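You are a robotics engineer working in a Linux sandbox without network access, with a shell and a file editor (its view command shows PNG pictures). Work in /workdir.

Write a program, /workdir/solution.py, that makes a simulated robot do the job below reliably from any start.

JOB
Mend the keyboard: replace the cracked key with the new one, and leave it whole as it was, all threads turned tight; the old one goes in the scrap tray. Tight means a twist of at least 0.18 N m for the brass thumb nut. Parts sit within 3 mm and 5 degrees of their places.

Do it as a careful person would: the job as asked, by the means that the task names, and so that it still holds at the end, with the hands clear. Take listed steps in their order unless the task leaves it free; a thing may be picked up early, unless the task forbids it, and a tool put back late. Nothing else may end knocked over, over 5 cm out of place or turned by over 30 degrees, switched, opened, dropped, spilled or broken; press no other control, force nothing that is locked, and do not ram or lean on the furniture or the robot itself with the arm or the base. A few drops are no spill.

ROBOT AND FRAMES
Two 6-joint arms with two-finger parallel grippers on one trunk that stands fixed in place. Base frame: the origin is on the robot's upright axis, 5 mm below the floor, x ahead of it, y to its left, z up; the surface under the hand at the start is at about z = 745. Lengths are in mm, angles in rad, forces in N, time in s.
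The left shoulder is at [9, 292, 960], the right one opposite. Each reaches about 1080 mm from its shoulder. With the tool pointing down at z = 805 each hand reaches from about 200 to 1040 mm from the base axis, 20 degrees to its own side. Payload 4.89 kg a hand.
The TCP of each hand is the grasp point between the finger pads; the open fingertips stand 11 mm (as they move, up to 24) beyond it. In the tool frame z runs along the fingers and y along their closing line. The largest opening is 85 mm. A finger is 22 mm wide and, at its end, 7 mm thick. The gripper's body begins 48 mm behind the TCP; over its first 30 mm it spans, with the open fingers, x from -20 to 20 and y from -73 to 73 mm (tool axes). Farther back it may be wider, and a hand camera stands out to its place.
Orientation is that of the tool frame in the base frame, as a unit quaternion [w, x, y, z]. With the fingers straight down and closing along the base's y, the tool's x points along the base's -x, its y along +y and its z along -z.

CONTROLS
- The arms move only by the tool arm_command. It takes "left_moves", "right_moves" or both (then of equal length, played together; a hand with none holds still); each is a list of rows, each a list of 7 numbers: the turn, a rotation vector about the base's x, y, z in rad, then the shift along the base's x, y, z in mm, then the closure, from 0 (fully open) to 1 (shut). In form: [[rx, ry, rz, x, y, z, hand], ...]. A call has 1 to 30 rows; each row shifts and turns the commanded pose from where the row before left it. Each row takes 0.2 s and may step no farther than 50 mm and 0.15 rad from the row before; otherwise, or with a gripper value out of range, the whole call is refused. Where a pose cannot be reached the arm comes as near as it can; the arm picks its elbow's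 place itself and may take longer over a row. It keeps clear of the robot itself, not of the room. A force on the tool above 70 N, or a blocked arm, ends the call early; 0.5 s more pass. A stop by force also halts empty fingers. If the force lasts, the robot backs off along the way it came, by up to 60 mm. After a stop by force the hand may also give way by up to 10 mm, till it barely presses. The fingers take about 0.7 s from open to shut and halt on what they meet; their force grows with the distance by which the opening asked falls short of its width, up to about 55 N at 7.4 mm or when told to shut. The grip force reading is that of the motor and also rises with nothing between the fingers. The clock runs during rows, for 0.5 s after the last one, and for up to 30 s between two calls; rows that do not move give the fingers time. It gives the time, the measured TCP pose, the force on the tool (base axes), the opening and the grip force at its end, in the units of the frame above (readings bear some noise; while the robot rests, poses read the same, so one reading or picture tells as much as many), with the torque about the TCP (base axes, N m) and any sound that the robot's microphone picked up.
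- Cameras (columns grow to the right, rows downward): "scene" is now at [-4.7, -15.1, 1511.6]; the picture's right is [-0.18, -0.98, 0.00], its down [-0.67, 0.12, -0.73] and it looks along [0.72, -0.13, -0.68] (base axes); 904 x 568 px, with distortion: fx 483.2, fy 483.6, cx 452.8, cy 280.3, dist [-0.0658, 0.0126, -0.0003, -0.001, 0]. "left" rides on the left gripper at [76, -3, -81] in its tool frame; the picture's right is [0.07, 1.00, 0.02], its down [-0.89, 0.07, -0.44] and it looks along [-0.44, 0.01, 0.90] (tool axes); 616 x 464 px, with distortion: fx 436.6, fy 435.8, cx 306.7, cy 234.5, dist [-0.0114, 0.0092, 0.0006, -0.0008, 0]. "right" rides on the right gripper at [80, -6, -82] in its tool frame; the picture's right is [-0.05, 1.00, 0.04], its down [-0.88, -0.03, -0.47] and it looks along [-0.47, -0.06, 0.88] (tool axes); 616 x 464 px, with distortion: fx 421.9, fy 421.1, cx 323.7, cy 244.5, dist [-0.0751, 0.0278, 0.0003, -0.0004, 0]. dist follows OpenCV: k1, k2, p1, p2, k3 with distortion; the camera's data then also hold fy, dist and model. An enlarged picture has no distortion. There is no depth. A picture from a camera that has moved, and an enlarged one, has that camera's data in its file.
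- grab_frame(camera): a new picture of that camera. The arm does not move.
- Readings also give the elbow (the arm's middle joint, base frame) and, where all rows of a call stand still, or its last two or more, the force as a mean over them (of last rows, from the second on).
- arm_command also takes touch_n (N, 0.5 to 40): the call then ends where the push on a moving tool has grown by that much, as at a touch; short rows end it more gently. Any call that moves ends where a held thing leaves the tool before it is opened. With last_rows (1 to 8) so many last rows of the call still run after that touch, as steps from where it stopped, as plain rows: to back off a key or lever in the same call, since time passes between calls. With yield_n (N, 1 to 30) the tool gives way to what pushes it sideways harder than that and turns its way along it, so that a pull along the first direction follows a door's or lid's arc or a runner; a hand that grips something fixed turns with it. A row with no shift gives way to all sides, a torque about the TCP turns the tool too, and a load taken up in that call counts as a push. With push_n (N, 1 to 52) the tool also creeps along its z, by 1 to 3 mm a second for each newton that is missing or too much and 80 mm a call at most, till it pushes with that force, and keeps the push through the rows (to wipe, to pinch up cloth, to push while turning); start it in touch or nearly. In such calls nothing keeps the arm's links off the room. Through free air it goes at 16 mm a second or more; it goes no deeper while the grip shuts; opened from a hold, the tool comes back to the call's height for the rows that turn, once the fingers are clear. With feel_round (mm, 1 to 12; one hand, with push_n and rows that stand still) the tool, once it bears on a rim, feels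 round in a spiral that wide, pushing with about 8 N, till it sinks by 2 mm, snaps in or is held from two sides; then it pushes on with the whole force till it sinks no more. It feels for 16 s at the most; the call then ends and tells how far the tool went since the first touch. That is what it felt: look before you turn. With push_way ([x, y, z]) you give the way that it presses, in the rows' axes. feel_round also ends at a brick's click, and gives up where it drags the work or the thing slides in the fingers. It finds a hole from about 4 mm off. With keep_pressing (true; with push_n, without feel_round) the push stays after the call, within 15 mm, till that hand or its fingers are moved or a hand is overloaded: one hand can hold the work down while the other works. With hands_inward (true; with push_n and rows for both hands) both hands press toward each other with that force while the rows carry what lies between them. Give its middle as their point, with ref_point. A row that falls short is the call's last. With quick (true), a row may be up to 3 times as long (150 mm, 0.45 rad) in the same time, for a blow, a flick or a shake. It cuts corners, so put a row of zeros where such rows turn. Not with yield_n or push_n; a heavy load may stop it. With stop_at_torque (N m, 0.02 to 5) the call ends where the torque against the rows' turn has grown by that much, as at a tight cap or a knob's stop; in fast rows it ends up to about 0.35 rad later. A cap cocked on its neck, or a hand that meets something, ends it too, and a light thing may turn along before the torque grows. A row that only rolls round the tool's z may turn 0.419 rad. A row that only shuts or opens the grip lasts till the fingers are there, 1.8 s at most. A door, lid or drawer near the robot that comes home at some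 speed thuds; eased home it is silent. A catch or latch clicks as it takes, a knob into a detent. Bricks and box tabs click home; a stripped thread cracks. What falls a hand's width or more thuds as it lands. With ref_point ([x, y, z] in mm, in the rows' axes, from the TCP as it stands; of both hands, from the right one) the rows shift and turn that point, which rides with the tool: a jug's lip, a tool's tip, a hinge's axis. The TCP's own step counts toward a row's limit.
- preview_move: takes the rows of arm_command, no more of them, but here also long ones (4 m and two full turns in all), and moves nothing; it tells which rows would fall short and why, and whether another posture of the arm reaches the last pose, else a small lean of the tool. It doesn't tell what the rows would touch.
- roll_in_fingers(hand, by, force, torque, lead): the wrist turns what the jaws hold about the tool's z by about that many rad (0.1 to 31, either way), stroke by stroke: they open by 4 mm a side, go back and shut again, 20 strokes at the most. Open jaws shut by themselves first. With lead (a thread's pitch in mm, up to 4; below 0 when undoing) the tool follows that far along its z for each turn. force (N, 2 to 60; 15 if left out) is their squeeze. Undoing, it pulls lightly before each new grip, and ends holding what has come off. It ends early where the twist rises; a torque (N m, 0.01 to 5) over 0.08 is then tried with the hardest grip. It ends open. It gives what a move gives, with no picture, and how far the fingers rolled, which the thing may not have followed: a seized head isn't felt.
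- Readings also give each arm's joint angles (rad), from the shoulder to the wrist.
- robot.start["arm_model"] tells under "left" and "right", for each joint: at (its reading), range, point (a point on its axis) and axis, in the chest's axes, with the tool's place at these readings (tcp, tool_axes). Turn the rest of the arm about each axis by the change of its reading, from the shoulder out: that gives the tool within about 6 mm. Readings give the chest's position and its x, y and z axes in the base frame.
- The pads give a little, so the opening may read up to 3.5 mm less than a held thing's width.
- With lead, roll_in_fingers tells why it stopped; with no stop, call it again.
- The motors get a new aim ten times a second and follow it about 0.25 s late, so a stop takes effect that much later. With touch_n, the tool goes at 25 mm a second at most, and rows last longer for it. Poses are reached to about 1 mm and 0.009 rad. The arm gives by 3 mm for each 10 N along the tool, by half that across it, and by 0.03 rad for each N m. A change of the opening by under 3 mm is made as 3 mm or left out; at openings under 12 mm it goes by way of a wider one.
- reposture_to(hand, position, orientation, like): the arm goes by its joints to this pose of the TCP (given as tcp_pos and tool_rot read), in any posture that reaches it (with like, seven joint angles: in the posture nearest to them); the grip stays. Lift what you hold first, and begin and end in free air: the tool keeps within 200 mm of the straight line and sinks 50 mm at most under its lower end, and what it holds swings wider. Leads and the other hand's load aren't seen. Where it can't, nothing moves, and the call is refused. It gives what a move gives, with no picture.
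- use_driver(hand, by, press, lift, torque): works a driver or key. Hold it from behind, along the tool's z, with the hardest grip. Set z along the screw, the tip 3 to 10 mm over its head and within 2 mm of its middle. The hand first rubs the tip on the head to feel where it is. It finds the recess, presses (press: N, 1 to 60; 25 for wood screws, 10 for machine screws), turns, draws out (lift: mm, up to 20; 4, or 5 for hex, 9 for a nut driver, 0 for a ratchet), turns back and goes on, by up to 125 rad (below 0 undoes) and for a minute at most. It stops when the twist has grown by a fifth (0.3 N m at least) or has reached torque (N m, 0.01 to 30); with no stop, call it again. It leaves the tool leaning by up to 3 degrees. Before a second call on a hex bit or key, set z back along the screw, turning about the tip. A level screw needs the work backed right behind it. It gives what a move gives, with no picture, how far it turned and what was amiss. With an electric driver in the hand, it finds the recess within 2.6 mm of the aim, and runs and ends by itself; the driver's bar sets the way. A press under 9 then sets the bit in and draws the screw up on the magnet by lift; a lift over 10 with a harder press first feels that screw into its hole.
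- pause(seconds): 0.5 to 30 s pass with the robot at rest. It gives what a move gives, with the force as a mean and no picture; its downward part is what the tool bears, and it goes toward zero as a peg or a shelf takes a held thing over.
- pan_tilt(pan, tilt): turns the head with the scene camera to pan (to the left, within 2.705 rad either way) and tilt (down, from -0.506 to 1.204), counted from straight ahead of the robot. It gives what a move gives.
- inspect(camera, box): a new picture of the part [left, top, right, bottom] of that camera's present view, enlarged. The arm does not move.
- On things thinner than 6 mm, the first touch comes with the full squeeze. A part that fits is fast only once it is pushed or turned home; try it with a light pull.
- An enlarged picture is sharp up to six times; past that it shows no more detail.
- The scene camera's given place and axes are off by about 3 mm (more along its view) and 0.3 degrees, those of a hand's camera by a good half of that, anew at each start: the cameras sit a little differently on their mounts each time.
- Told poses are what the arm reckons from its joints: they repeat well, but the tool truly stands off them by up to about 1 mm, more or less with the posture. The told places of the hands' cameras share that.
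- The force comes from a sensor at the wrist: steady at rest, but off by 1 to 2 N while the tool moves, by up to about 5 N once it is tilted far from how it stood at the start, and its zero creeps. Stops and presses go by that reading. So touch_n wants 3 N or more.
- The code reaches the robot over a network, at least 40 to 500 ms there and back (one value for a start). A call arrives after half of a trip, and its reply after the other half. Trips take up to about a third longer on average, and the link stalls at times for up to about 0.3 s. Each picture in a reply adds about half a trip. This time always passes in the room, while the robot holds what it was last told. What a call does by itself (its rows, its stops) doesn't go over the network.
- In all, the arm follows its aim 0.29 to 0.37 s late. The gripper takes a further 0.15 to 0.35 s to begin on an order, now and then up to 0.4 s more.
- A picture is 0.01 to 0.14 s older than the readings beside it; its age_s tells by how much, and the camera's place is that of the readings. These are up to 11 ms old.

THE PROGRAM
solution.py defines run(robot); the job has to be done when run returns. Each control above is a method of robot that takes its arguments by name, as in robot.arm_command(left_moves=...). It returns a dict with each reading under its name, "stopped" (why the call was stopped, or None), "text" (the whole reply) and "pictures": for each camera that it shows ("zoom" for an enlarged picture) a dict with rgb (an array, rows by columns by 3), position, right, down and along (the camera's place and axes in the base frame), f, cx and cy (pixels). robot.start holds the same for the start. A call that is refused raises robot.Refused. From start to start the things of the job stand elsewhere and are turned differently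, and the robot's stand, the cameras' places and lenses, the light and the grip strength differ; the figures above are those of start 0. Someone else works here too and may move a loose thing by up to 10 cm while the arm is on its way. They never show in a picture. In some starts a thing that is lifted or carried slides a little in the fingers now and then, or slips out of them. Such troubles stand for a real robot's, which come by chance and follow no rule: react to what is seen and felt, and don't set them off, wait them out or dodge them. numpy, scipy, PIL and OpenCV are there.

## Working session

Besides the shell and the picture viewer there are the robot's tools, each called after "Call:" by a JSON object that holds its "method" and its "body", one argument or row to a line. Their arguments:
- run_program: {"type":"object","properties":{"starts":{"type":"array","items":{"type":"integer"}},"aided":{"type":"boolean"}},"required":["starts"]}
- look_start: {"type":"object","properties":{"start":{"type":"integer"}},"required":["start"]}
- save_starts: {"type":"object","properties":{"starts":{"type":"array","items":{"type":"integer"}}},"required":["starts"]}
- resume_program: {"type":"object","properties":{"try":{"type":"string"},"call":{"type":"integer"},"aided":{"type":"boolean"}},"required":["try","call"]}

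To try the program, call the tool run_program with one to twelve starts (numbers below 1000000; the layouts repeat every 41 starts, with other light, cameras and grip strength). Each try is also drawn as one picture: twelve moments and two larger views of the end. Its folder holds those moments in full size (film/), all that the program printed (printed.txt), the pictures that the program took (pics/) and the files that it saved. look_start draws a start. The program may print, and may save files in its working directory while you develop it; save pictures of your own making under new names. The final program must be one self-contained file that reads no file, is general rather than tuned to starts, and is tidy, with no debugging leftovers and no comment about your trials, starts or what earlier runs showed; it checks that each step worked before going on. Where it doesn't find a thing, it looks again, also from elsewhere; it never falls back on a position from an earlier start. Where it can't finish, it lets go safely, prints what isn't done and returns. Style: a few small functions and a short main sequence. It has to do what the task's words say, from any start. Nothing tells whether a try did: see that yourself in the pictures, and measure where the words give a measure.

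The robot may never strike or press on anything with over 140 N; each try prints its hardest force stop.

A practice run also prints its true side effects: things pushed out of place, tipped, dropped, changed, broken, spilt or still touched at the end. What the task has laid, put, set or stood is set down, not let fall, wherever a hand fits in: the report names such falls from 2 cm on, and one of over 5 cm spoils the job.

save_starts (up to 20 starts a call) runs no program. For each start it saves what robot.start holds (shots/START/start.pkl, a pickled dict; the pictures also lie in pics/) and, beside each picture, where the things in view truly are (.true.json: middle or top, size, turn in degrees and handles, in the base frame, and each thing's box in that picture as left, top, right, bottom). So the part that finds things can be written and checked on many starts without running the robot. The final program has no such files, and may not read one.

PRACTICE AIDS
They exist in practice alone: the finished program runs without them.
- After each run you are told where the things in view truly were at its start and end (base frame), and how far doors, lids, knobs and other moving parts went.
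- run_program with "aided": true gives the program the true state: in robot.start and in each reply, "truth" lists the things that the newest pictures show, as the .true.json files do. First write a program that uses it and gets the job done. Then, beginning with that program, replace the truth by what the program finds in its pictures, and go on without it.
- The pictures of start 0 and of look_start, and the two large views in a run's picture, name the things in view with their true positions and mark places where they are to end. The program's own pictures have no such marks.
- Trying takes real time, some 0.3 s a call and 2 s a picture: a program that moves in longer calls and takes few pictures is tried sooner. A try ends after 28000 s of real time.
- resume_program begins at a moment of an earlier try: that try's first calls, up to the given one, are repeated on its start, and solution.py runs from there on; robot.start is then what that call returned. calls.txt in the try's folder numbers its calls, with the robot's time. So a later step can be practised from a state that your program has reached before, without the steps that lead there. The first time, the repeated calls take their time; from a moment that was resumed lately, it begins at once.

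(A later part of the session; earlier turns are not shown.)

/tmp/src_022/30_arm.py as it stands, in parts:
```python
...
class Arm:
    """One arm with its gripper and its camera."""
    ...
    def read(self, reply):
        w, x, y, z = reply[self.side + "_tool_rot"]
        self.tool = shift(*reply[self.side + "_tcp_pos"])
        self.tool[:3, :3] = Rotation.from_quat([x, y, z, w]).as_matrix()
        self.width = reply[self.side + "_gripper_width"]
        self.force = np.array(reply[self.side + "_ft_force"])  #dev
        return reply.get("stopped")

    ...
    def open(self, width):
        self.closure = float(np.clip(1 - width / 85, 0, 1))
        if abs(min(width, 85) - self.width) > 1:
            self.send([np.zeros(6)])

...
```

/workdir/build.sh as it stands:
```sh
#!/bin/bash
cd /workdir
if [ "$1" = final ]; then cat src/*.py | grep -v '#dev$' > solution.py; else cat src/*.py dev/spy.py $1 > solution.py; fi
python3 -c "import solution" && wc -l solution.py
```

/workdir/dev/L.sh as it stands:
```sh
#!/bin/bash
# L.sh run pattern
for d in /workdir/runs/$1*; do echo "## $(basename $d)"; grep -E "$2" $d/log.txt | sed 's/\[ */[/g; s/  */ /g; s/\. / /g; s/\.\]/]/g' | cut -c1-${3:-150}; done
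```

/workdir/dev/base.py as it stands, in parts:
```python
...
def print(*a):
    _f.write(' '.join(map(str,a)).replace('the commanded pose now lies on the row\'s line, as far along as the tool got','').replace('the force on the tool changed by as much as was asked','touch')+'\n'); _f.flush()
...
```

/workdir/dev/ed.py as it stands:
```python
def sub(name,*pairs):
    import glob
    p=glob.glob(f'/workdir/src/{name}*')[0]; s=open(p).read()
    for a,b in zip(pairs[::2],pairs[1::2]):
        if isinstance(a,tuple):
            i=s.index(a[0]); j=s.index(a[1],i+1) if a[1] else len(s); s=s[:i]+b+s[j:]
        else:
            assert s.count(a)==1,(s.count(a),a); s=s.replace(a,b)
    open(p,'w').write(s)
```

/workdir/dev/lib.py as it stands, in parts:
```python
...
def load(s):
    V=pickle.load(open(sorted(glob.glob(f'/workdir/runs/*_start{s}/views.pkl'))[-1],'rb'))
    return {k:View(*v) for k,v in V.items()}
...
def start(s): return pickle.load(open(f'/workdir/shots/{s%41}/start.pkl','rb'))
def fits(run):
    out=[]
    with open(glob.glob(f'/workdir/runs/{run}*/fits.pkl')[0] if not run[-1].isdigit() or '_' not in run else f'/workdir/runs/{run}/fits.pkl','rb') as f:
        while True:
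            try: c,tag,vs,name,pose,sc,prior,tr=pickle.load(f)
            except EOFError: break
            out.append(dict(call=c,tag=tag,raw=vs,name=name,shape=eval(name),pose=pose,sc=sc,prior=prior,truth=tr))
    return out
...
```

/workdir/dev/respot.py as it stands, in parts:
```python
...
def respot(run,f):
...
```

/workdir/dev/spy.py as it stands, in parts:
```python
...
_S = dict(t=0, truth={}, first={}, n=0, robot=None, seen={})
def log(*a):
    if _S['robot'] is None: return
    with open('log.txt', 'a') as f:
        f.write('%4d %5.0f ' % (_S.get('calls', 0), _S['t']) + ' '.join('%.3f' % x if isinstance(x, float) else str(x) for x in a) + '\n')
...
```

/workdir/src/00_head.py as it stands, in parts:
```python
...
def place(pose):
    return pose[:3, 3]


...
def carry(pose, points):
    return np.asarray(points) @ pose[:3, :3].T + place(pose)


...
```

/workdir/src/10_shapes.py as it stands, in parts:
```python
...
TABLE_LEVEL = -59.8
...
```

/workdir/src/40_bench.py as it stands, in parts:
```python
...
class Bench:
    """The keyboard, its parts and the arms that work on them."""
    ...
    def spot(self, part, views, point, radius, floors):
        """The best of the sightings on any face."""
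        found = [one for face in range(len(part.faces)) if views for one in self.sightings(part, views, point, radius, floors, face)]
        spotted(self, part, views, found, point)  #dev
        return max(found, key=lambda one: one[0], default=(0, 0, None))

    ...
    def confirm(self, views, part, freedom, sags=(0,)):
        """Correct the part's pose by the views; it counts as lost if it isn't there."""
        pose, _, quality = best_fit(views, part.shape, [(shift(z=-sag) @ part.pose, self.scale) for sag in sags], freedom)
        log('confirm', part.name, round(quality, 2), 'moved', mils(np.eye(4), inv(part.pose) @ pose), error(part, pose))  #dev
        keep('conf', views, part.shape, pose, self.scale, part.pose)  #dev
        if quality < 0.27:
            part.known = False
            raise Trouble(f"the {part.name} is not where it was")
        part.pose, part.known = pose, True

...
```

```bash
cd /workdir && cat dev/plan.py; cat > /tmp/t1.py <<'E'
__name__='x'
exec(open('/workdir/dev/respot.py').read())
for run in sys.argv[1:]:
    for f in fits(run):
        if f['tag']=='spot' and f['name']=='TRAY':
            b,part,vs,point=respot(run,f); _S['truth']=f['truth']; print(run,f['call'],len(vs),end=' ')
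            part.pose=None
            b.spot(part,vs,point,125 if len(vs)>1 else 200,[TABLE_LEVEL + 3])
E
export OMP_NUM_THREADS=1
(python3 /tmp/t1.py 022_start2 022_start5 022_start6 022_start8 022_start10 022_start11 022_start12 022_start13 > /tmp/o1 2>&1 &
python3 /tmp/t1.py 019_start0 019_start1 019_start3 019_start4 019_start7 019_start9 019_start16 > /tmp/o2 2>&1; wait); cat /tmp/o1 /tmp/o2 | cut -c1-150
```

```text
exec(open('/workdir/dev/lib.py').read())
class R:
    def __init__(s,n): s.start=start(n)
    def grab_frame(s,camera): return s.start
def bench(s,T=None,S=None):
    b=Bench(R(s)); b.keyboard,b.scale=tkb(s)
    if T is not None: b.keyboard,b.scale=T,S
    b.is_bare=lambda *a:True
    return b
022_start2 107 1 scrap tray face 0 [349. -77. -37.] 1.60 | 0.60 no truth
022_start2 107 1 scrap tray face 0 [-307.   -5.  -35.] -3.14 | 0.35 no truth
022_start2 113 3 scrap tray face 0 [351. -74. -37.] 1.60 | 0.70 no truth
022_start5 97 1 scrap tray face 0 [345. -53. -34.] 1.42 | 0.65 no truth
022_start5 97 1 scrap tray face 0 [-292. -129.  -32.] -3.14 | 0.38 no truth
022_start5 103 3 scrap tray face 0 [345. -50. -35.] -1.72 | 0.78 no truth
022_start6 104 1 scrap tray face 0 [333. -54. -31.] -1.40 | 0.70 no truth
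022_start6 104 1 scrap tray face 0 [-125.  -43.  -30.] -1.57 | 0.32 no truth
022_start6 110 3 scrap tray face 0 [333. -52. -35.] -1.40 | 0.77 no truth
022_start8 102 1 scrap tray face 0 [336. -57. -34.] 1.35 | 0.64 no truth
022_start8 102 1 scrap tray face 0 [-251.  -94.  -30.] 0.01 | 0.34 no truth
022_start8 108 3 scrap tray face 0 [335. -53. -31.] 1.35 | 0.60 no truth
022_start10 99 1 scrap tray face 0 [348. -68. -32.] -1.83 | 0.58 no truth
022_start10 99 1 scrap tray face 0 [-252. -149.  -30.] -3.14 | 0.32 no truth
022_start10 105 3 scrap tray face 0 [189. -94. -28.] 1.54 | 0.30 no truth
022_start10 113 3 scrap tray face 0 [-276. -133.  -40.] -0.00 | 0.27 no truth
022_start10 120 3 scrap tray face 0 [274. -75. -32.] -1.60 | 0.26 no truth
022_start10 126 3 scrap tray face 0 [189. -99. -26.] 1.57 | 0.26 no truth
022_start10 133 3 scrap tray face 0 [347. -64. -34.] -1.83 | 0.72 no truth
022_start11 101 1 scrap tray face 0 [326. -86. -31.] -1.39 | 0.61 no truth
022_start11 101 1 scrap tray face 0 [-269. -107.  -31.] -0.00 | 0.33 no truth
022_start11 107 3 scrap tray face 0 [326. -83. -34.] -1.39 | 0.58 no truth
022_start12 102 1 scrap tray face 0 [320. -83. -33.] 1.31 | 0.68 no truth
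022_start12 102 1 scrap tray face 0 [-270.   10.  -30.] -3.11 | 0.34 no truth
022_start12 108 3 scrap tray face 0 [320. -83. -31.] 1.31 | 0.73 no truth
022_start13 104 1 scrap tray face 0 [339. -19. -32.] 1.82 | 0.53 no truth
022_start13 104 1 scrap tray face 0 [-82.  88. -32.] 3.03 | 0.32 no truth
022_start13 110 3 scrap tray face 0 [339. -13. -34.] 1.83 | 0.76 no truth
019_start0 94 1 scrap tray face 0 [346. -56. -36.] -1.52 | 0.66 no truth
019_start0 94 1 scrap tray face 0 [-263.  101.  -33.] 3.05 | 0.13 no truth
019_start0 100 3 scrap tray face 0 [345. -53. -36.] -1.52 | 0.48 no truth
019_start1 105 1 scrap tray face 0 [342. -54. -31.] 1.30 | 0.43 no truth
019_start1 105 1 scrap tray face 0 [-257.    4.  -31.] -0.01 | 0.46 no truth
019_start1 111 3 scrap tray face 0 [342. -54. -33.] -1.83 | 0.62 no truth
019_start3 102 1 scrap tray face 0 [337. -52. -37.] 1.61 | 0.59 no truth
019_start3 102 1 scrap tray face 0 [-278.   19.  -35.] 0.07 | 0.17 no truth
019_start3 108 3 scrap tray face 0 [337. -50. -38.] -1.54 | 0.64 no truth
019_start4 104 1 scrap tray face 0 [337. -50. -33.] -1.73 | 0.37 no truth
019_start4 104 1 scrap tray face 0 [-261.    4.  -32.] -0.00 | 0.34 no truth
019_start4 111 3 scrap tray face 0 [-286.   -6.  -46.] 0.00 | 0.17 no truth
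019_start4 118 3 scrap tray face 0 [338. -48. -35.] -1.73 | 0.49 no truth
019_start7 110 1 scrap tray face 0 [308. -61. -33.] -1.84 | 0.59 no truth
019_start7 110 1 scrap tray face 0 [-250. -100.  -31.] -3.14 | 0.36 no truth
019_start7 117 3 scrap tray face 0 [307. -60. -35.] -1.84 | 0.63 no truth
019_start9 117 1 scrap tray face 0 [351. -60. -37.] -1.52 | 0.65 no truth
019_start9 117 1 scrap tray face 0 [-482.   58.  -35.] -0.00 | 0.34 no truth
019_start9 123 3 scrap tray face 0 [352. -61. -38.] -1.52 | 0.78 no truth
019_start16 100 1 scrap tray face 0 [349. -74. -35.] -1.35 | 0.62 no truth
019_start16 100 1 scrap tray face 0 [-239.    8.  -33.] -3.14 | 0.39 no truth
019_start16 106 3 scrap tray face 0 [351. -78. -35.] -1.35 | 0.72 no truth
```

```bash
cd /workdir && python3 - <<'E'
exec(open('dev/ed.py').read())
sub('40','if quality < 0.27:','if quality < 0.24:')
E
cat > dev/drops.py <<'E'
# ---- development only: let go of held parts now and then, to exercise the recovery
SEED = 1
_D = dict(rng=None, todo=None, n=0, bench=None)
_take, _send = Bench.take, Arm.send
def _take2(self, arm, part, grip):
    if _D['rng'] is None: _D['rng'] = np.random.default_rng(SEED * 1000 + int(abs(self.robot.start['left_tcp_pos'][0]) * 10) % 1000)
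    r = _D['rng']; _D['bench'] = self; _D['todo'] = None
    if r.random() < 0.3 and _D['n'] < 4:
        _D['todo'] = ('lift', r.uniform(15, 65)) if r.random() < 0.5 else ('carry', r.uniform(0, 1))
    return _take(self, arm, part, grip)
def _send2(self, steps, **options):
    steps = list(steps); todo = _D['todo']
    if self.load and todo and len(steps) > 1:
        path = np.cumsum(np.array(steps)[:, 3:], axis=0); k = None
        if todo[0] == 'lift' and options.get('touch_n') == 15: k = min(np.searchsorted(path[:, 2], todo[1]), len(steps) - 1)
        if todo[0] == 'carry' and not options and norm(path[-1, :2]) > 30:
            b = _D['bench']; P = carry(inv(b.keyboard), place(self.tool @ self.load.hold) + path)
            ok = np.flatnonzero((abs(P[:, 0]) < 135) & (P[:, 1] > -250) & (P[:, 1] < 100))
            k = ok[int(todo[1] * len(ok))] if len(ok) else int(todo[1] * len(steps))
        if k is not None:
            _D['todo'] = None; _D['n'] += 1
            c = float(np.clip(1 - (self.load.width + 6) / 85, 0, 1))
            rows = [[*map(float, s), self.closure] for s in steps[:k + 1]] + [[0] * 6 + [c]] * 5 + [[0] * 6 + [1.0]] * 2
            for first in range(0, len(rows), 30): self.read(self.robot.arm_command(**{self.side + "_moves": rows[first:first + 30]}))
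            log('!! DROP', self.load.name, todo, place(inv(_D['bench'].keyboard) @ self.tool @ self.load.hold), self.width)
            if self.width < self.load.width - 5: return _send(self, [np.zeros(6)])
            return _send(self, steps[k + 1:], **options)
    return _send(self, steps, **options)
Bench.take, Arm.send = _take2, _send2
E
./build.sh dev/drops.py; cp -r src /tmp/src_028
```

```text
1156 solution.py
```

Call:
{"method": "run_program", "body": {
  "starts": [14,15,17,18,19,7],
  "aided": true
}}

```text
start 14: the program ran to its end; ended at 1401 s after 353 calls; force stops 0; side effects: none; picture: runs/028_start14/film.png
truly, at the start (base frame, mm): c piano key middle [588.0, 249.0, 776.0], turned -102.0 degrees; c sharp piano key middle [611.0, 235.0, 777.0], turned -102.0 degrees; new key middle [513.0, -16.0, 759.0], turned 90.0 degrees; d sharp piano key middle [605.0, 207.0, 777.0], turned -102.0 degrees; e piano key middle [578.0, 203.0, 776.0], turned -102.0 degrees; f piano key middle [574.0, 181.0, 776.0], turned -102.0 degrees; f sharp piano key middle [597.0, 167.0, 777.0], turned -102.0 degrees; g piano key middle [569.0, 158.0, 776.0], turned -102.0 degrees; g sharp piano key middle [592.0, 141.0, 777.0], turned -102.0 degrees; a piano key middle [564.0, 135.0, 776.0], turned -102.0 degrees; a sharp piano key middle [586.0, 115.0, 777.0], turned -102.0 degrees; b piano key middle [559.0, 112.0, 776.0], turned -102.0 degrees; key stop rail middle [647.0, 165.0, 791.0], turned -102.0 degrees; name board middle [556.0, 184.0, 808.0], turned -102.0 degrees; brass thumb nut middle [667.0, 262.0, 804.0], turned -102.0 degrees; brass thumb nut middle [627.0, 68.0, 804.0], turned -102.0 degrees
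truly, at the end (base frame, mm): c piano key middle [588.0, 249.0, 776.0], turned -102.0 degrees; c sharp piano key middle [611.0, 235.0, 777.0], turned -102.0 degrees; new key middle [583.0, 226.0, 776.0], turned -102.0 degrees; d sharp piano key middle [605.0, 207.0, 777.0], turned -102.0 degrees; e piano key middle [578.0, 203.0, 776.0], turned -102.0 degrees; f piano key middle [574.0, 181.0, 776.0], turned -102.0 degrees; f sharp piano key middle [597.0, 167.0, 777.0], turned -102.0 degrees; g piano key middle [569.0, 158.0, 776.0], turned -102.0 degrees; g sharp piano key middle [592.0, 141.0, 777.0], turned -102.0 degrees; a piano key middle [564.0, 135.0, 776.0], turned -102.0 degrees; a sharp piano key middle [586.0, 115.0, 777.0], turned -102.0 degrees; b piano key middle [559.0, 112.0, 776.0], turned -102.0 degrees; key stop rail middle [647.0, 165.0, 791.0], turned -102.0 degrees; name board middle [556.0, 185.0, 808.0], turned -102.0 degrees; brass thumb nut middle [667.0, 262.0, 804.0], turned 125.0 degrees; brass thumb nut middle [627.0, 68.0, 804.0], turned 109.0 degrees
The keyboard is mended.

start 15: the program ran to its end; ended at 1685 s after 339 calls; force stops 0; side effects: none; picture: runs/028_start15/film.png
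truly, at the start (base frame, mm): c piano key middle [808.0, -57.0, 782.0], turned 99.0 degrees; c sharp piano key middle [780.0, -51.0, 783.0], turned 99.0 degrees; new key middle [723.0, 195.0, 763.0], turned -79.0 degrees; d sharp piano key middle [775.0, -21.0, 783.0], turned 99.0 degrees; e piano key middle [801.0, -7.0, 782.0], turned 99.0 degrees; f piano key middle [797.0, 17.0, 782.0], turned 99.0 degrees; f sharp piano key middle [769.0, 22.0, 783.0], turned 99.0 degrees; g piano key middle [793.0, 42.0, 782.0], turned 99.0 degrees; g sharp piano key middle [765.0, 50.0, 783.0], turned 99.0 degrees; a piano key middle [790.0, 67.0, 782.0], turned 99.0 degrees; a sharp piano key middle [760.0, 78.0, 783.0], turned 99.0 degrees; b piano key middle [786.0, 91.0, 782.0], turned 99.0 degrees; key stop rail middle [718.0, 5.0, 798.0], turned 99.0 degrees; name board middle [816.0, 20.0, 815.0], turned 99.0 degrees; brass thumb nut middle [733.0, -100.0, 812.0], turned 99.0 degrees; brass thumb nut middle [702.0, 110.0, 812.0], turned 99.0 degrees
truly, at the end (base frame, mm): c piano key middle [808.0, -57.0, 782.0], turned 99.0 degrees; c sharp piano key middle [780.0, -51.0, 783.0], turned 99.0 degrees; new key middle [804.0, -32.0, 782.0], turned 98.0 degrees; d sharp piano key middle [775.0, -21.0, 783.0], turned 99.0 degrees; e piano key middle [801.0, -7.0, 782.0], turned 99.0 degrees; f piano key middle [797.0, 17.0, 782.0], turned 99.0 degrees; f sharp piano key middle [769.0, 22.0, 783.0], turned 99.0 degrees; g piano key middle [793.0, 42.0, 782.0], turned 99.0 degrees; g sharp piano key middle [765.0, 50.0, 783.0], turned 99.0 degrees; a piano key middle [790.0, 67.0, 782.0], turned 99.0 degrees; a sharp piano key middle [760.0, 78.0, 783.0], turned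 99.0 degrees; b piano key middle [786.0, 91.0, 782.0], turned 99.0 degrees; key stop rail middle [718.0, 6.0, 798.0], turned 99.0 degrees; name board middle [817.0, 21.0, 816.0], turned 99.0 degrees; brass thumb nut middle [733.0, -100.0, 812.0], turned 146.0 degrees; brass thumb nut middle [702.0, 110.0, 812.0], turned 130.0 degrees
The keyboard is mended.

start 17: the program ran to its end; ended at 1618 s after 422 calls; force stops 0; side effects: none; picture: runs/028_start17/film.png
truly, at the start (base frame, mm): c piano key middle [852.0, -351.0, 781.0], turned 98.0 degrees; c sharp piano key middle [826.0, -345.0, 782.0], turned 98.0 degrees; new key middle [828.0, -94.0, 765.0], turned -106.0 degrees; d sharp piano key middle [823.0, -319.0, 782.0], turned 98.0 degrees; e piano key middle [846.0, -307.0, 781.0], turned 98.0 degrees; f piano key middle [843.0, -285.0, 781.0], turned 98.0 degrees; f sharp piano key middle [818.0, -280.0, 782.0], turned 98.0 degrees; g piano key middle [840.0, -263.0, 781.0], turned 98.0 degrees; g sharp piano key middle [814.0, -255.0, 782.0], turned 98.0 degrees; a piano key middle [837.0, -241.0, 781.0], turned 98.0 degrees; a sharp piano key middle [811.0, -230.0, 782.0], turned 98.0 degrees; b piano key middle [834.0, -219.0, 781.0], turned 98.0 degrees; key stop rail middle [772.0, -294.0, 796.0], turned 98.0 degrees; name board middle [860.0, -282.0, 811.0], turned 98.0 degrees; brass thumb nut middle [785.0, -387.0, 808.0], turned 98.0 degrees; brass thumb nut middle [760.0, -201.0, 808.0], turned 98.0 degrees
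truly, at the end (base frame, mm): c piano key middle [852.0, -351.0, 781.0], turned 98.0 degrees; c sharp piano key middle [826.0, -345.0, 782.0], turned 98.0 degrees; new key middle [828.0, -94.0, 765.0], turned -106.0 degrees; d sharp piano key middle [823.0, -319.0, 782.0], turned 98.0 degrees; e piano key middle [846.0, -307.0, 781.0], turned 98.0 degrees; f piano key middle [843.0, -285.0, 781.0], turned 98.0 degrees; f sharp piano key middle [818.0, -280.0, 782.0], turned 98.0 degrees; g piano key middle [840.0, -263.0, 781.0], turned 98.0 degrees; g sharp piano key middle [814.0, -255.0, 782.0], turned 98.0 degrees; a piano key middle [837.0, -241.0, 781.0], turned 98.0 degrees; a sharp piano key middle [811.0, -230.0, 782.0], turned 98.0 degrees; b piano key middle [834.0, -219.0, 781.0], turned 98.0 degrees; key stop rail middle [772.0, -294.0, 796.0], turned 98.0 degrees; name board middle [857.0, -455.0, 774.0], turned 106.0 degrees; brass thumb nut middle [906.0, -447.0, 746.0], turned 98.0 degrees; brass thumb nut middle [858.0, -485.0, 775.0], turned 97.0 degrees
Stopped: something is in the way of the thumb nut. Not done: take off the thumb nut, take off the stop rail, scrap the cracked key, put on the new key, put on the stop rail, put on the thumb nut, put on the thumb nut, put on the name board

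start 18: the program ran to its end; ended at 1411 s after 331 calls; force stops 0; side effects: none; picture: runs/028_start18/film.png
truly, at the start (base frame, mm): c piano key middle [839.0, -266.0, 782.0], turned 76.0 degrees; c sharp piano key middle [816.0, -250.0, 782.0], turned 76.0 degrees; new key middle [868.0, -22.0, 764.0], turned 67.0 degrees; d sharp piano key middle [823.0, -223.0, 782.0], turned 76.0 degrees; e piano key middle [850.0, -220.0, 782.0], turned 76.0 degrees; f piano key middle [856.0, -197.0, 782.0], turned 76.0 degrees; f sharp piano key middle [833.0, -182.0, 782.0], turned 76.0 degrees; g piano key middle [862.0, -174.0, 782.0], turned 76.0 degrees; g sharp piano key middle [840.0, -156.0, 782.0], turned 76.0 degrees; a piano key middle [868.0, -151.0, 782.0], turned 76.0 degrees; a sharp piano key middle [846.0, -130.0, 782.0], turned 76.0 degrees; b piano key middle [874.0, -128.0, 782.0], turned 76.0 degrees; key stop rail middle [782.0, -178.0, 797.0], turned 76.0 degrees; name board middle [874.0, -202.0, 814.0], turned 76.0 degrees; brass thumb nut middle [757.0, -276.0, 810.0], turned 76.0 degrees; brass thumb nut middle [807.0, -80.0, 810.0], turned 76.0 degrees
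truly, at the end (base frame, mm): c piano key middle [839.0, -266.0, 782.0], turned 76.0 degrees; c sharp piano key middle [816.0, -250.0, 782.0], turned 76.0 degrees; new key middle [844.0, -243.0, 782.0], turned 76.0 degrees; d sharp piano key middle [823.0, -223.0, 782.0], turned 76.0 degrees; e piano key middle [850.0, -220.0, 782.0], turned 76.0 degrees; f piano key middle [856.0, -197.0, 782.0], turned 76.0 degrees; f sharp piano key middle [833.0, -182.0, 782.0], turned 76.0 degrees; g piano key middle [862.0, -174.0, 782.0], turned 76.0 degrees; g sharp piano key middle [840.0, -156.0, 782.0], turned 76.0 degrees; a piano key middle [868.0, -151.0, 782.0], turned 76.0 degrees; a sharp piano key middle [846.0, -130.0, 782.0], turned 76.0 degrees; b piano key middle [874.0, -128.0, 782.0], turned 76.0 degrees; key stop rail middle [783.0, -178.0, 797.0], turned 76.0 degrees; name board middle [875.0, -201.0, 814.0], turned 76.0 degrees; brass thumb nut middle [757.0, -276.0, 810.0], turned -166.0 degrees; brass thumb nut middle [807.0, -80.0, 810.0], turned -178.0 degrees
The keyboard is mended.

start 19: the program ran to its end; ended at 1936 s after 373 calls; force stops 0; side effects: none; picture: runs/028_start19/film.png
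truly, at the start (base frame, mm): c piano key middle [874.0, -188.0, 785.0], turned 92.0 degrees; c sharp piano key middle [847.0, -180.0, 786.0], turned 92.0 degrees; new key middle [738.0, 70.0, 767.0], turned 89.0 degrees; d sharp piano key middle [846.0, -151.0, 786.0], turned 92.0 degrees; e piano key middle [872.0, -141.0, 785.0], turned 92.0 degrees; f piano key middle [871.0, -117.0, 785.0], turned 92.0 degrees; f sharp piano key middle [845.0, -110.0, 786.0], turned 92.0 degrees; g piano key middle [870.0, -94.0, 785.0], turned 92.0 degrees; g sharp piano key middle [844.0, -83.0, 786.0], turned 92.0 degrees; a piano key middle [869.0, -70.0, 785.0], turned 92.0 degrees; a sharp piano key middle [843.0, -56.0, 786.0], turned 92.0 degrees; b piano key middle [869.0, -47.0, 785.0], turned 92.0 degrees; key stop rail middle [795.0, -120.0, 800.0], turned 92.0 degrees; name board middle [889.0, -117.0, 817.0], turned 92.0 degrees; brass thumb nut middle [798.0, -221.0, 813.0], turned 92.0 degrees; brass thumb nut middle [791.0, -19.0, 813.0], turned 92.0 degrees
truly, at the end (base frame, mm): c piano key middle [873.0, -188.0, 785.0], turned 92.0 degrees; c sharp piano key middle [847.0, -180.0, 786.0], turned 92.0 degrees; new key middle [872.0, -165.0, 785.0], turned 92.0 degrees; d sharp piano key middle [846.0, -151.0, 786.0], turned 92.0 degrees; e piano key middle [872.0, -141.0, 785.0], turned 92.0 degrees; f piano key middle [871.0, -117.0, 785.0], turned 92.0 degrees; f sharp piano key middle [845.0, -110.0, 786.0], turned 92.0 degrees; g piano key middle [870.0, -94.0, 785.0], turned 92.0 degrees; g sharp piano key middle [844.0, -83.0, 786.0], turned 92.0 degrees; a piano key middle [869.0, -70.0, 785.0], turned 92.0 degrees; a sharp piano key middle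 [843.0, -56.0, 786.0], turned 92.0 degrees; b piano key middle [869.0, -47.0, 785.0], turned 92.0 degrees; key stop rail middle [795.0, -120.0, 800.0], turned 92.0 degrees; name board middle [890.0, -117.0, 817.0], turned 92.0 degrees; brass thumb nut middle [798.0, -221.0, 813.0], turned -56.0 degrees; brass thumb nut middle [791.0, -19.0, 813.0], turned -60.0 degrees
The keyboard is mended.

start 7: the program ran to its end; ended at 1298 s after 302 calls; force stops 0; side effects: none; picture: runs/028_start7/film.png
truly, at the start (base frame, mm): c piano key middle [739.0, -126.0, 779.0], turned -125.0 degrees; c sharp piano key middle [754.0, -148.0, 780.0], turned -125.0 degrees; new key middle [651.0, -374.0, 759.0], turned -136.0 degrees; d sharp piano key middle [738.0, -170.0, 780.0], turned -125.0 degrees; e piano key middle [713.0, -163.0, 779.0], turned -125.0 degrees; f piano key middle [700.0, -182.0, 779.0], turned -125.0 degrees; f sharp piano key middle [716.0, -203.0, 780.0], turned -125.0 degrees; g piano key middle [688.0, -200.0, 779.0], turned -125.0 degrees; g sharp piano key middle [702.0, -224.0, 780.0], turned -125.0 degrees; a piano key middle [675.0, -219.0, 779.0], turned -125.0 degrees; a sharp piano key middle [687.0, -245.0, 780.0], turned -125.0 degrees; b piano key middle [662.0, -238.0, 779.0], turned -125.0 degrees; key stop rail middle [760.0, -223.0, 794.0], turned -125.0 degrees; name board middle [686.0, -172.0, 810.0], turned -125.0 degrees; brass thumb nut middle [814.0, -144.0, 806.0], turned -125.0 degrees; brass thumb nut middle [706.0, -302.0, 806.0], turned -125.0 degrees
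truly, at the end (base frame, mm): c piano key middle [739.0, -126.0, 779.0], turned -125.0 degrees; c sharp piano key middle [754.0, -148.0, 780.0], turned -125.0 degrees; new key middle [726.0, -145.0, 779.0], turned -125.0 degrees; d sharp piano key middle [738.0, -170.0, 780.0], turned -125.0 degrees; e piano key middle [713.0, -163.0, 779.0], turned -125.0 degrees; f piano key middle [700.0, -182.0, 779.0], turned -125.0 degrees; f sharp piano key middle [716.0, -203.0, 780.0], turned -125.0 degrees; g piano key middle [688.0, -200.0, 779.0], turned -125.0 degrees; g sharp piano key middle [702.0, -224.0, 780.0], turned -125.0 degrees; a piano key middle [675.0, -219.0, 779.0], turned -125.0 degrees; a sharp piano key middle [687.0, -245.0, 780.0], turned -125.0 degrees; b piano key middle [662.0, -238.0, 779.0], turned -125.0 degrees; key stop rail middle [760.0, -222.0, 794.0], turned -125.0 degrees; name board middle [685.0, -172.0, 810.0], turned -125.0 degrees; brass thumb nut middle [814.0, -144.0, 806.0], turned 166.0 degrees; brass thumb nut middle [706.0, -302.0, 806.0], turned 147.0 degrees
The keyboard is mended.
```

```bash
cd /workdir && dev/L.sh 028 '!!|spotted (thumb|name|stop|crack)|spotted new key 3|SOUND|END' 170
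```

```text
## 028_start14
 44 108 !! DROP name board ('lift', 32.372002996373666) [-0.4 -93.2 72.6] 0.000
 45 110 !! TROUBLE the name board slipped out of the fingers
 52 126 spotted name board 3 face 0 [-1.5 -92.8 38 ] 0.002 0.50 0.33 0.32 ERR [0.2 -2.5 -0.9] tilt 0
 152 670 spotted new key 3 face 0 [205.9 -102.2 -17.9] -1.364 0.61 0.19 0.25 ERR [-1.5 -0.6 -0.1] tilt 0
 180 747 !! DROP stop rail ('carry', 0.9371512391449754) [1.2 -0.1 44.6] 0.000
 181 749 !! TROUBLE the stop rail slipped out of the fingers
 190 769 spotted stop rail 3 face 0 [0.9 -6.1 27 ] 0.028 0.71 ERR [-0.5 0.4 -1 ] tilt 25
 244 895 !! TROUBLE the stop rail does not go into its place
 322 1332 !! DROP name board ('carry', 0.7372175492765944) [-20 -97.8 76.8] 0.000
 323 1333 !! TROUBLE the name board slipped out of the fingers
 330 1349 spotted name board 3 face 0 [-11.2 -92.3 47.3] 0.003 0.48 0.35 0.28 ERR [0.7 -2.4 -1.4] tilt 5
 353 1401 END cpu 56.102
## 028_start15
 83 651 !! DROP thumb nut ('lift', 44.69329419308596) [106.3 1.6 49.4] 0.000
 84 652 !! TROUBLE the thumb nut slipped out of the fingers
 93 676 spotted thumb nut 3 face 0 [106.4 1.1 28.5] 2.956 0.80 0.31 0.61 ERR [-0.2 -0.2 -0 ] tilt 0
 159 846 spotted new key 3 face 0 [187.7 -41.4 -18.9] -1.521 0.60 0.23 0.20 ERR [-1.6 0.5 0.1] tilt 0
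 167 873 !! DROP new key ('lift', 33.828515715036616) [187.3 -41.4 18.1] 0.000
 168 875 !! TROUBLE the new key slipped out of the fingers
 177 895 spotted new key 3 face 0 [181.8 -40 -23.7] -1.499 0.57 0.15 0.24 ERR [-1.9 -0.5 -0.1] tilt 5
 240 1233 !! DROP thumb nut ('lift', 62.65332560655813) [-192.9 -37.2 14.6] 0.000
 241 1235 !! TROUBLE the thumb nut slipped out of the fingers
 250 1255 spotted thumb nut 3 face 0 [-192.5 -36.4 -48 ] -3.140 0.86 0.23 0.62 ERR [0.7 0.1 0.4] tilt 0
 286 1542 !! DROP name board ('lift', 56.97901847308738) [-369.1 21.2 43.5] 0.000
 287 1544 !! TROUBLE the name board slipped out of the fingers
 296 1563 spotted name board 3 face 1 [-366.2 54.7 -55.5] -0.005 0.46 0.54 0.05 ERR [3 0.1 0.2] tilt 90
 339 1685 END cpu 53.853
## 028_start17
 44 119 !! DROP name board ('carry', 0.8833883867321755) [-127.3 -59.1 72.8] 0.000
 45 120 !! TROUBLE the name board slipped out of the fingers
 52 134 spotted name board 3 face 1 [-4.4 -30.5 -1.7] 0.002 0.29 0.32 0.24 ERR [143 32.4 -16.1] tilt 22
 55 145 spotted name board 1 face 1 [202.1 -80.7 -45.6] 1.352 0.34 0.40 0.25 ERR [60.7 -344.5 -50.1] tilt 22
 55 145 spotted name board 1 face 2 [-198.4 -123.3 -45.1] -0.668 0.13 0.21 0.35 ERR [-4.1 -77.2 -49.6] tilt 22
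 61 160 spotted name board 3 face 1 [203 -82 -49.3] 1.355 0.10 0.22 0.21 ERR [58 -348.1 29 ] tilt 22
 68 179 spotted name board 3 face 0 [-138.2 -65.1 -9.5] -0.128 0.25 0.17 0.13 ERR [9.2 2.6 -31.2] tilt 22
 74 196 spotted name board 3 face 1 [127.7 42.4 -47.1] 1.573 0.11 0.29 0.10 ERR [103.3 -274.8 -62.2] tilt 22
 81 214 spotted name board 3 face 1 [202.9 -81.3 -49.1] 1.359 0.18 0.34 0.08 ERR [57.7 -347.6 32.6] tilt 22
 88 234 spotted name board 3 face 0 [336.7 -2.1 -24 ] 1.362 0.19 0.18 0.05 ERR [162.4 -457.7 -76.5] tilt 22
 94 252 spotted name board 3 face 0 [317.5 -104.2 -9.7] 1.362 0.25 0.14 0.10 ERR [58.5 -461.5 -58.5] tilt 22
 101 271 spotted name board 3 face 2 [20.5 -18.9 -4.7] 1.574 0.25 0.23 0.30 ERR [45.8 -158.4 -60.2] tilt 22
 107 294 spotted name board 3 face 0 [9.3 -65.4 41 ] 1.578 0.32 0.30 0.27 ERR [1.2 -157.8 14.2] tilt 22
 114 317 spotted name board 3 face 0 [-148.5 -65.2 -11.8] -0.064 0.23 0.14 0.10 ERR [-2 -0 -33.7] tilt 22
 120 334 spotted name board 3 face 0 [-163.1 -60.4 -4.1] 0.004 0.22 0.11 0.11 ERR [-15.5 4.9 -26.7] tilt 22
 127 353 spotted name board 3 face 0 [-0.2 -85.9 34.4] -0.018 0.25 0.01 0.01 ERR [148.5 -16.7 8.9] tilt 22
 134 371 spotted name board 3 face 1 [-382 -297.5 -47 ] 0.024 0.00 0.01 0.01 ERR [-241.5 -219.8 -71.6] tilt 22
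 134 371 !! TROUBLE the name board was not found
 140 388 spotted name board 3 face 1 [-4.6 -30.4 -1.4] 0.002 0.29 0.33 0.23 ERR [142.8 32.5 -16 ] tilt 22
 143 400 spotted name board 1 face 1 [202.1 -80.3 -45.3] 1.356 0.37 0.42 0.22 ERR [60 -344.6 -49.8] tilt 22
 143 400 spotted name board 1 face 2 [-198.5 -123.3 -45.1] -0.668 0.18 0.13 0.35 ERR [-4.2 -77.2 -49.7] tilt 22
 149 415 spotted name board 3 face 2 [195.2 -102.4 -51 ] 1.405 0.08 0.21 0.21 ERR [16.9 -342.9 -63.3] tilt 22
 156 434 spotted name board 3 face 0 [-139.2 -64.2 -8.4] -0.127 0.20 0.12 0.11 ERR [8 3.2 -30.1] tilt 22
 162 450 spotted name board 3 face 1 [128.1 42.6 -47.5] 1.563 0.15 0.30 0.09 ERR [107.4 -279.6 -15.4] tilt 22
 169 469 spotted name board 3 face 1 [202.9 -81.2 -49.8] 1.358 0.17 0.33 0.07 ERR [58.5 -347.9 29 ] tilt 22
 176 489 spotted name board 3 face 1 [351.1 -2.1 -28.6] 1.361 0.10 0.19 0.05 ERR [165.8 -464.5 -104.6] tilt 22
 182 507 spotted name board 3 face 0 [317.8 -101.5 -11.1] 1.363 0.28 0.21 0.08 ERR [60.5 -461.2 -60.3] tilt 22
 189 526 spotted name board 3 face 2 [20.5 -19 -4.2] 1.575 0.19 0.27 0.29 ERR [45.5 -158.6 -59.7] tilt 22
 195 548 spotted name board 3 face 1 [97.7 -117.7 0 ] 1.569 0.32 0.34 0.28 ERR [-51.9 -242.3 -41.4] tilt 22
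 202 572 spotted name board 3 face 0 [-148.2 -65.6 -13.2] -0.081 0.26 0.12 0.11 ERR [-1.4 -0.3 -35.1] tilt 22
 208 589 spotted name board 3 face 0 [-163.1 -60.6 -3.9] 0.005 0.21 0.12 0.15 ERR [-15.4 4.6 -26.7] tilt 22
 215 608 spotted name board 3 face 0 [-0.2 -86.1 34.3] -0.011 0.24 0.01 0.00 ERR [148.2 -17.9 9.7] tilt 22
 222 626 spotted name board 3 face 0 [-504.7 -187.1 -16.4] -0.048 0.02 0.01 0.01 ERR [-351.2 -139.1 -31.8] tilt 22
 222 626 !! TROUBLE the name board was not found
 228 644 spotted name board 3 face 1 [-17.8 -85.6 -4.3] -1.563 0.28 0.30 0.25 ERR [21.4 128.2 -22.1] tilt 22
 231 654 spotted name board 1 face 1 [202.1 -80.2 -45.3] 1.356 0.32 0.42 0.22 ERR [60 -344.6 -49.8] tilt 22
 231 654 spotted name board 1 face 2 [-194.7 -119.3 -45.8] -0.664 0.18 0.12 0.30 ERR [-4 -71.7 -50.3] tilt 22
 237 670 spotted name board 3 face 1 [203.1 -81.9 -48.8] 1.355 0.08 0.21 0.21 ERR [58.1 -347.8 31.6] tilt 22
 244 688 spotted name board 3 face 0 [-123.9 -66.4 -8 ] -0.141 0.21 0.14 0.16 ERR [23.8 3.2 -28.6] tilt 22
 250 705 spotted name board 3 face 1 [200.3 -87.1 -56.9] 1.363 0.11 0.24 0.09 ERR [51.1 -348.9 -23 ] tilt 22
 257 724 spotted name board 3 face 1 [202.9 -81.2 -49.9] 1.358 0.18 0.33 0.08 ERR [58.2 -348 28.5] tilt 22
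 264 744 spotted name board 3 face 1 [351.1 -2.7 -27.9] 1.360 0.12 0.16 0.05 ERR [165.6 -464.7 -103.6] tilt 22
 270 761 spotted name board 3 face 0 [318.3 -101.4 -10.2] 1.360 0.27 0.22 0.08 ERR [62.1 -461.9 -55.4] tilt 22
 277 780 spotted name board 3 face 2 [20.6 -19.1 -4.1] 1.576 0.24 0.28 0.29 ERR [45.4 -158.7 -59.8] tilt 22
 283 803 spotted name board 3 face 0 [8.9 -65.4 41.7] 1.580 0.33 0.27 0.27 ERR [1.3 -157.5 14.8] tilt 22
 290 827 spotted name board 3 face 0 [-148.4 -65.2 -12.8] -0.080 0.27 0.17 0.12 ERR [-1.6 0.1 -34.7] tilt 22
 296 844 spotted name board 3 face 0 [-163.5 -60.5 -5 ] 0.001 0.19 0.07 0.14 ERR [-15.9 4.6 -27.6] tilt 22
 303 863 spotted name board 3 face 0 [-0.2 -85.9 34.5] -0.016 0.20 0.02 0.01 ERR [148.4 -17.1 9.2] tilt 22
 310 882 spotted name board 3 face 0 [-347.7 -143.2 -13.4] -0.021 0.03 0.02 0.01 ERR [-198.7 -82.7 -27.3] tilt 22
 310 882 !! TROUBLE the name board was not found
 316 899 spotted name board 3 face 1 [-17.9 -84.6 -4 ] -1.568 0.29 0.32 0.24 ERR [19.6 128.8 -17.7] tilt 22
 319 910 spotted name board 1 face 1 [202.1 -80.2 -45.3] 1.354 0.34 0.42 0.22 ERR [60.5 -344.6 -49.8] tilt 22
 319 910 spotted name board 1 face 2 [-195.1 -119.8 -46.2] -0.663 0.18 0.02 0.31 ERR [-4 -72.3 -50.8] tilt 22
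 325 925 spotted name board 3 face 1 [202.7 -81.8 -49.4] 1.355 0.08 0.25 0.24 ERR [58.2 -348.4 19.8] tilt 22
 332 944 spotted name board 3 face 0 [-124.8 -66.2 -7.8] -0.139 0.26 0.13 0.14 ERR [22.7 3.2 -28.7] tilt 22
 338 961 spotted name board 3 face 1 [127.9 42.7 -47.2] 1.571 0.10 0.30 0.09 ERR [104.5 -275.2 -59.2] tilt 22
 345 980 spotted name board 3 face 1 [202.7 -81.2 -50 ] 1.359 0.18 0.31 0.03 ERR [57.8 -348.7 19.2] tilt 22
 352 999 spotted name board 3 face 1 [351.4 -2.5 -28.2] 1.360 0.10 0.20 0.03 ERR [165.8 -466.2 -97.6] tilt 22
 358 1017 spotted name board 3 face 2 [328.5 -110.4 -30.6] 1.362 0.27 0.19 0.39 ERR [54.5 -473.9 -47.3] tilt 22
 392 1542 !! TROUBLE something is in the way of the thumb nut
 394 1547 !! TROUBLE something is in the way of the thumb nut
 396 1553 !! TROUBLE something is in the way of the thumb nut
 398 1558 !! TROUBLE something is in the way of the thumb nut
 400 1564 !! TROUBLE something is in the way of the thumb nut
 402 1569 !! TROUBLE something is in the way of the thumb nut
 404 1574 !! TROUBLE something is in the way of the thumb nut
 406 1580 !! TROUBLE something is in the way of the thumb nut
 408 1585 !! TROUBLE something is in the way of the thumb nut
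 410 1591 !! TROUBLE something is in the way of the thumb nut
 412 1596 !! TROUBLE something is in the way of the thumb nut
 414 1602 !! TROUBLE something is in the way of the thumb nut
 422 1618 END cpu 144.375
## 028_start18
 62 313 !! DROP thumb nut ('lift', 57.143156188227366) [-101.1 0.6 45.7] 0.000
 63 314 !! TROUBLE the thumb nut slipped out of the fingers
 73 338 spotted thumb nut 3 face 0 [-100.9 0.9 25.5] 0.005 0.75 0.26 0.56 ERR [0.1 -0.4 0.2] tilt 0
 98 554 !! DROP thumb nut ('lift', 53.909200363696826) [101.2 1.2 47 ] 0.000
 99 555 !! TROUBLE the thumb nut slipped out of the fingers
 109 578 spotted thumb nut 3 face 0 [100.9 0.9 24.6] -3.133 0.82 0.36 0.67 ERR [0.4 -0.3 -0.7] tilt 0
 171 740 !! DROP cracked key ('lift', 56.05163885641743) [-47.8 -67.1 57.9] 0.000
 172 742 !! TROUBLE the cracked key slipped out of the fingers
 179 757 spotted cracked key 3 face 0 [-47.4 -66.2 -0.7] -1.569 0.40 0.25 0.22 no truth
 201 832 !! DROP cracked key ('lift', 59.27869053127523) [35.1 45.9 63.5] 0.000
 202 833 !! TROUBLE the cracked key slipped out of the fingers
 210 854 spotted cracked key 3 face 1 [36.6 30.2 7 ] 3.115 0.20 0.44 0.35 no truth
 238 938 spotted new key 3 face 0 [173.6 -35.7 -18.5] 1.414 0.61 0.18 0.19 ERR [-1.3 -0.1 -0.8] tilt 0
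 331 1411 END cpu 94.058
## 028_start19
 131 690 !! DROP cracked key ('lift', 32.591875308188214) [35.3 45.5 59.4] 0.000
 132 692 !! TROUBLE the cracked key slipped out of the fingers
 140 712 spotted cracked key 3 face 0 [35.5 44.6 24.7] 3.138 0.55 0.37 0.26 no truth
 170 801 spotted new key 3 face 0 [192 60.2 -17.8] 1.508 0.66 0.26 0.21 ERR [-1.3 0.2 0.3] tilt 0
 242 1138 !! DROP thumb nut ('lift', 41.153767884925884) [-182.1 -93.2 -3.6] 0.000
 243 1140 !! TROUBLE the thumb nut slipped out of the fingers
 252 1159 spotted thumb nut 3 face 0 [-182 -92.7 -46.1] -0.004 0.81 0.26 0.64 ERR [0.5 0 -0 ] tilt 0
 288 1585 !! DROP thumb nut ('lift', 55.744050359994084) [100.6 1 46.8] 0.000
 289 1586 !! TROUBLE the thumb nut slipped out of the fingers
 299 1610 spotted thumb nut 3 face 0 [100.5 0.8 25.7] 2.966 0.80 0.32 0.62 ERR [0.3 0.7 -0.2] tilt 0
 330 1834 !! DROP name board ('lift', 20.955552127370616) [-349 20.7 9.9] 0.000
 331 1836 !! TROUBLE the name board slipped out of the fingers
 340 1854 spotted name board 3 face 0 [-347.8 21.5 -15.4] -0.001 0.50 0.08 0.01 ERR [0.7 -0.8 -0.9] tilt 0
 344 1864 !! TROUBLE the name board is not where it was
 351 1878 spotted name board 3 face 0 [-348.2 21.5 -15.1] -0.001 0.39 0.04 0.18 ERR [0.2 -0.9 -0.6] tilt 0
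 373 1936 END cpu 72.410
## 028_start7
 45 120 !! DROP name board ('lift', 39.76341735365807) [1.5 -90.6 73.8] 0.000
 46 121 !! TROUBLE the name board slipped out of the fingers
 53 139 spotted name board 3 face 0 [-1 -89 36.9] 0.004 0.53 0.29 0.35 ERR [0.1 -1.7 -0.8] tilt 0
 113 603 !! DROP stop rail ('lift', 22.63430101141645) [-0.2 0.4 28.6] 0.000
 114 604 !! TROUBLE the stop rail slipped out of the fingers
 123 625 spotted stop rail 3 face 0 [0.7 0.7 5.4] 0.005 0.50 ERR [0.5 0.2 -0.3] tilt 0
 180 756 spotted new key 3 face 0 [187.3 5.9 -21.8] 1.378 0.58 0.20 0.23 ERR [-0.9 0.3 -0.6] tilt 4
 270 1225 !! DROP name board ('lift', 30.832884113754552) [-332.3 -168.1 20.4] 0.000
 271 1226 !! TROUBLE the name board slipped out of the fingers
 280 1247 spotted name board 3 face 0 [-330.6 -168 -14.7] 0.003 0.67 0.06 0.04 ERR [0.6 0.7 -0.3] tilt 0
 302 1298 END cpu 48.492
```

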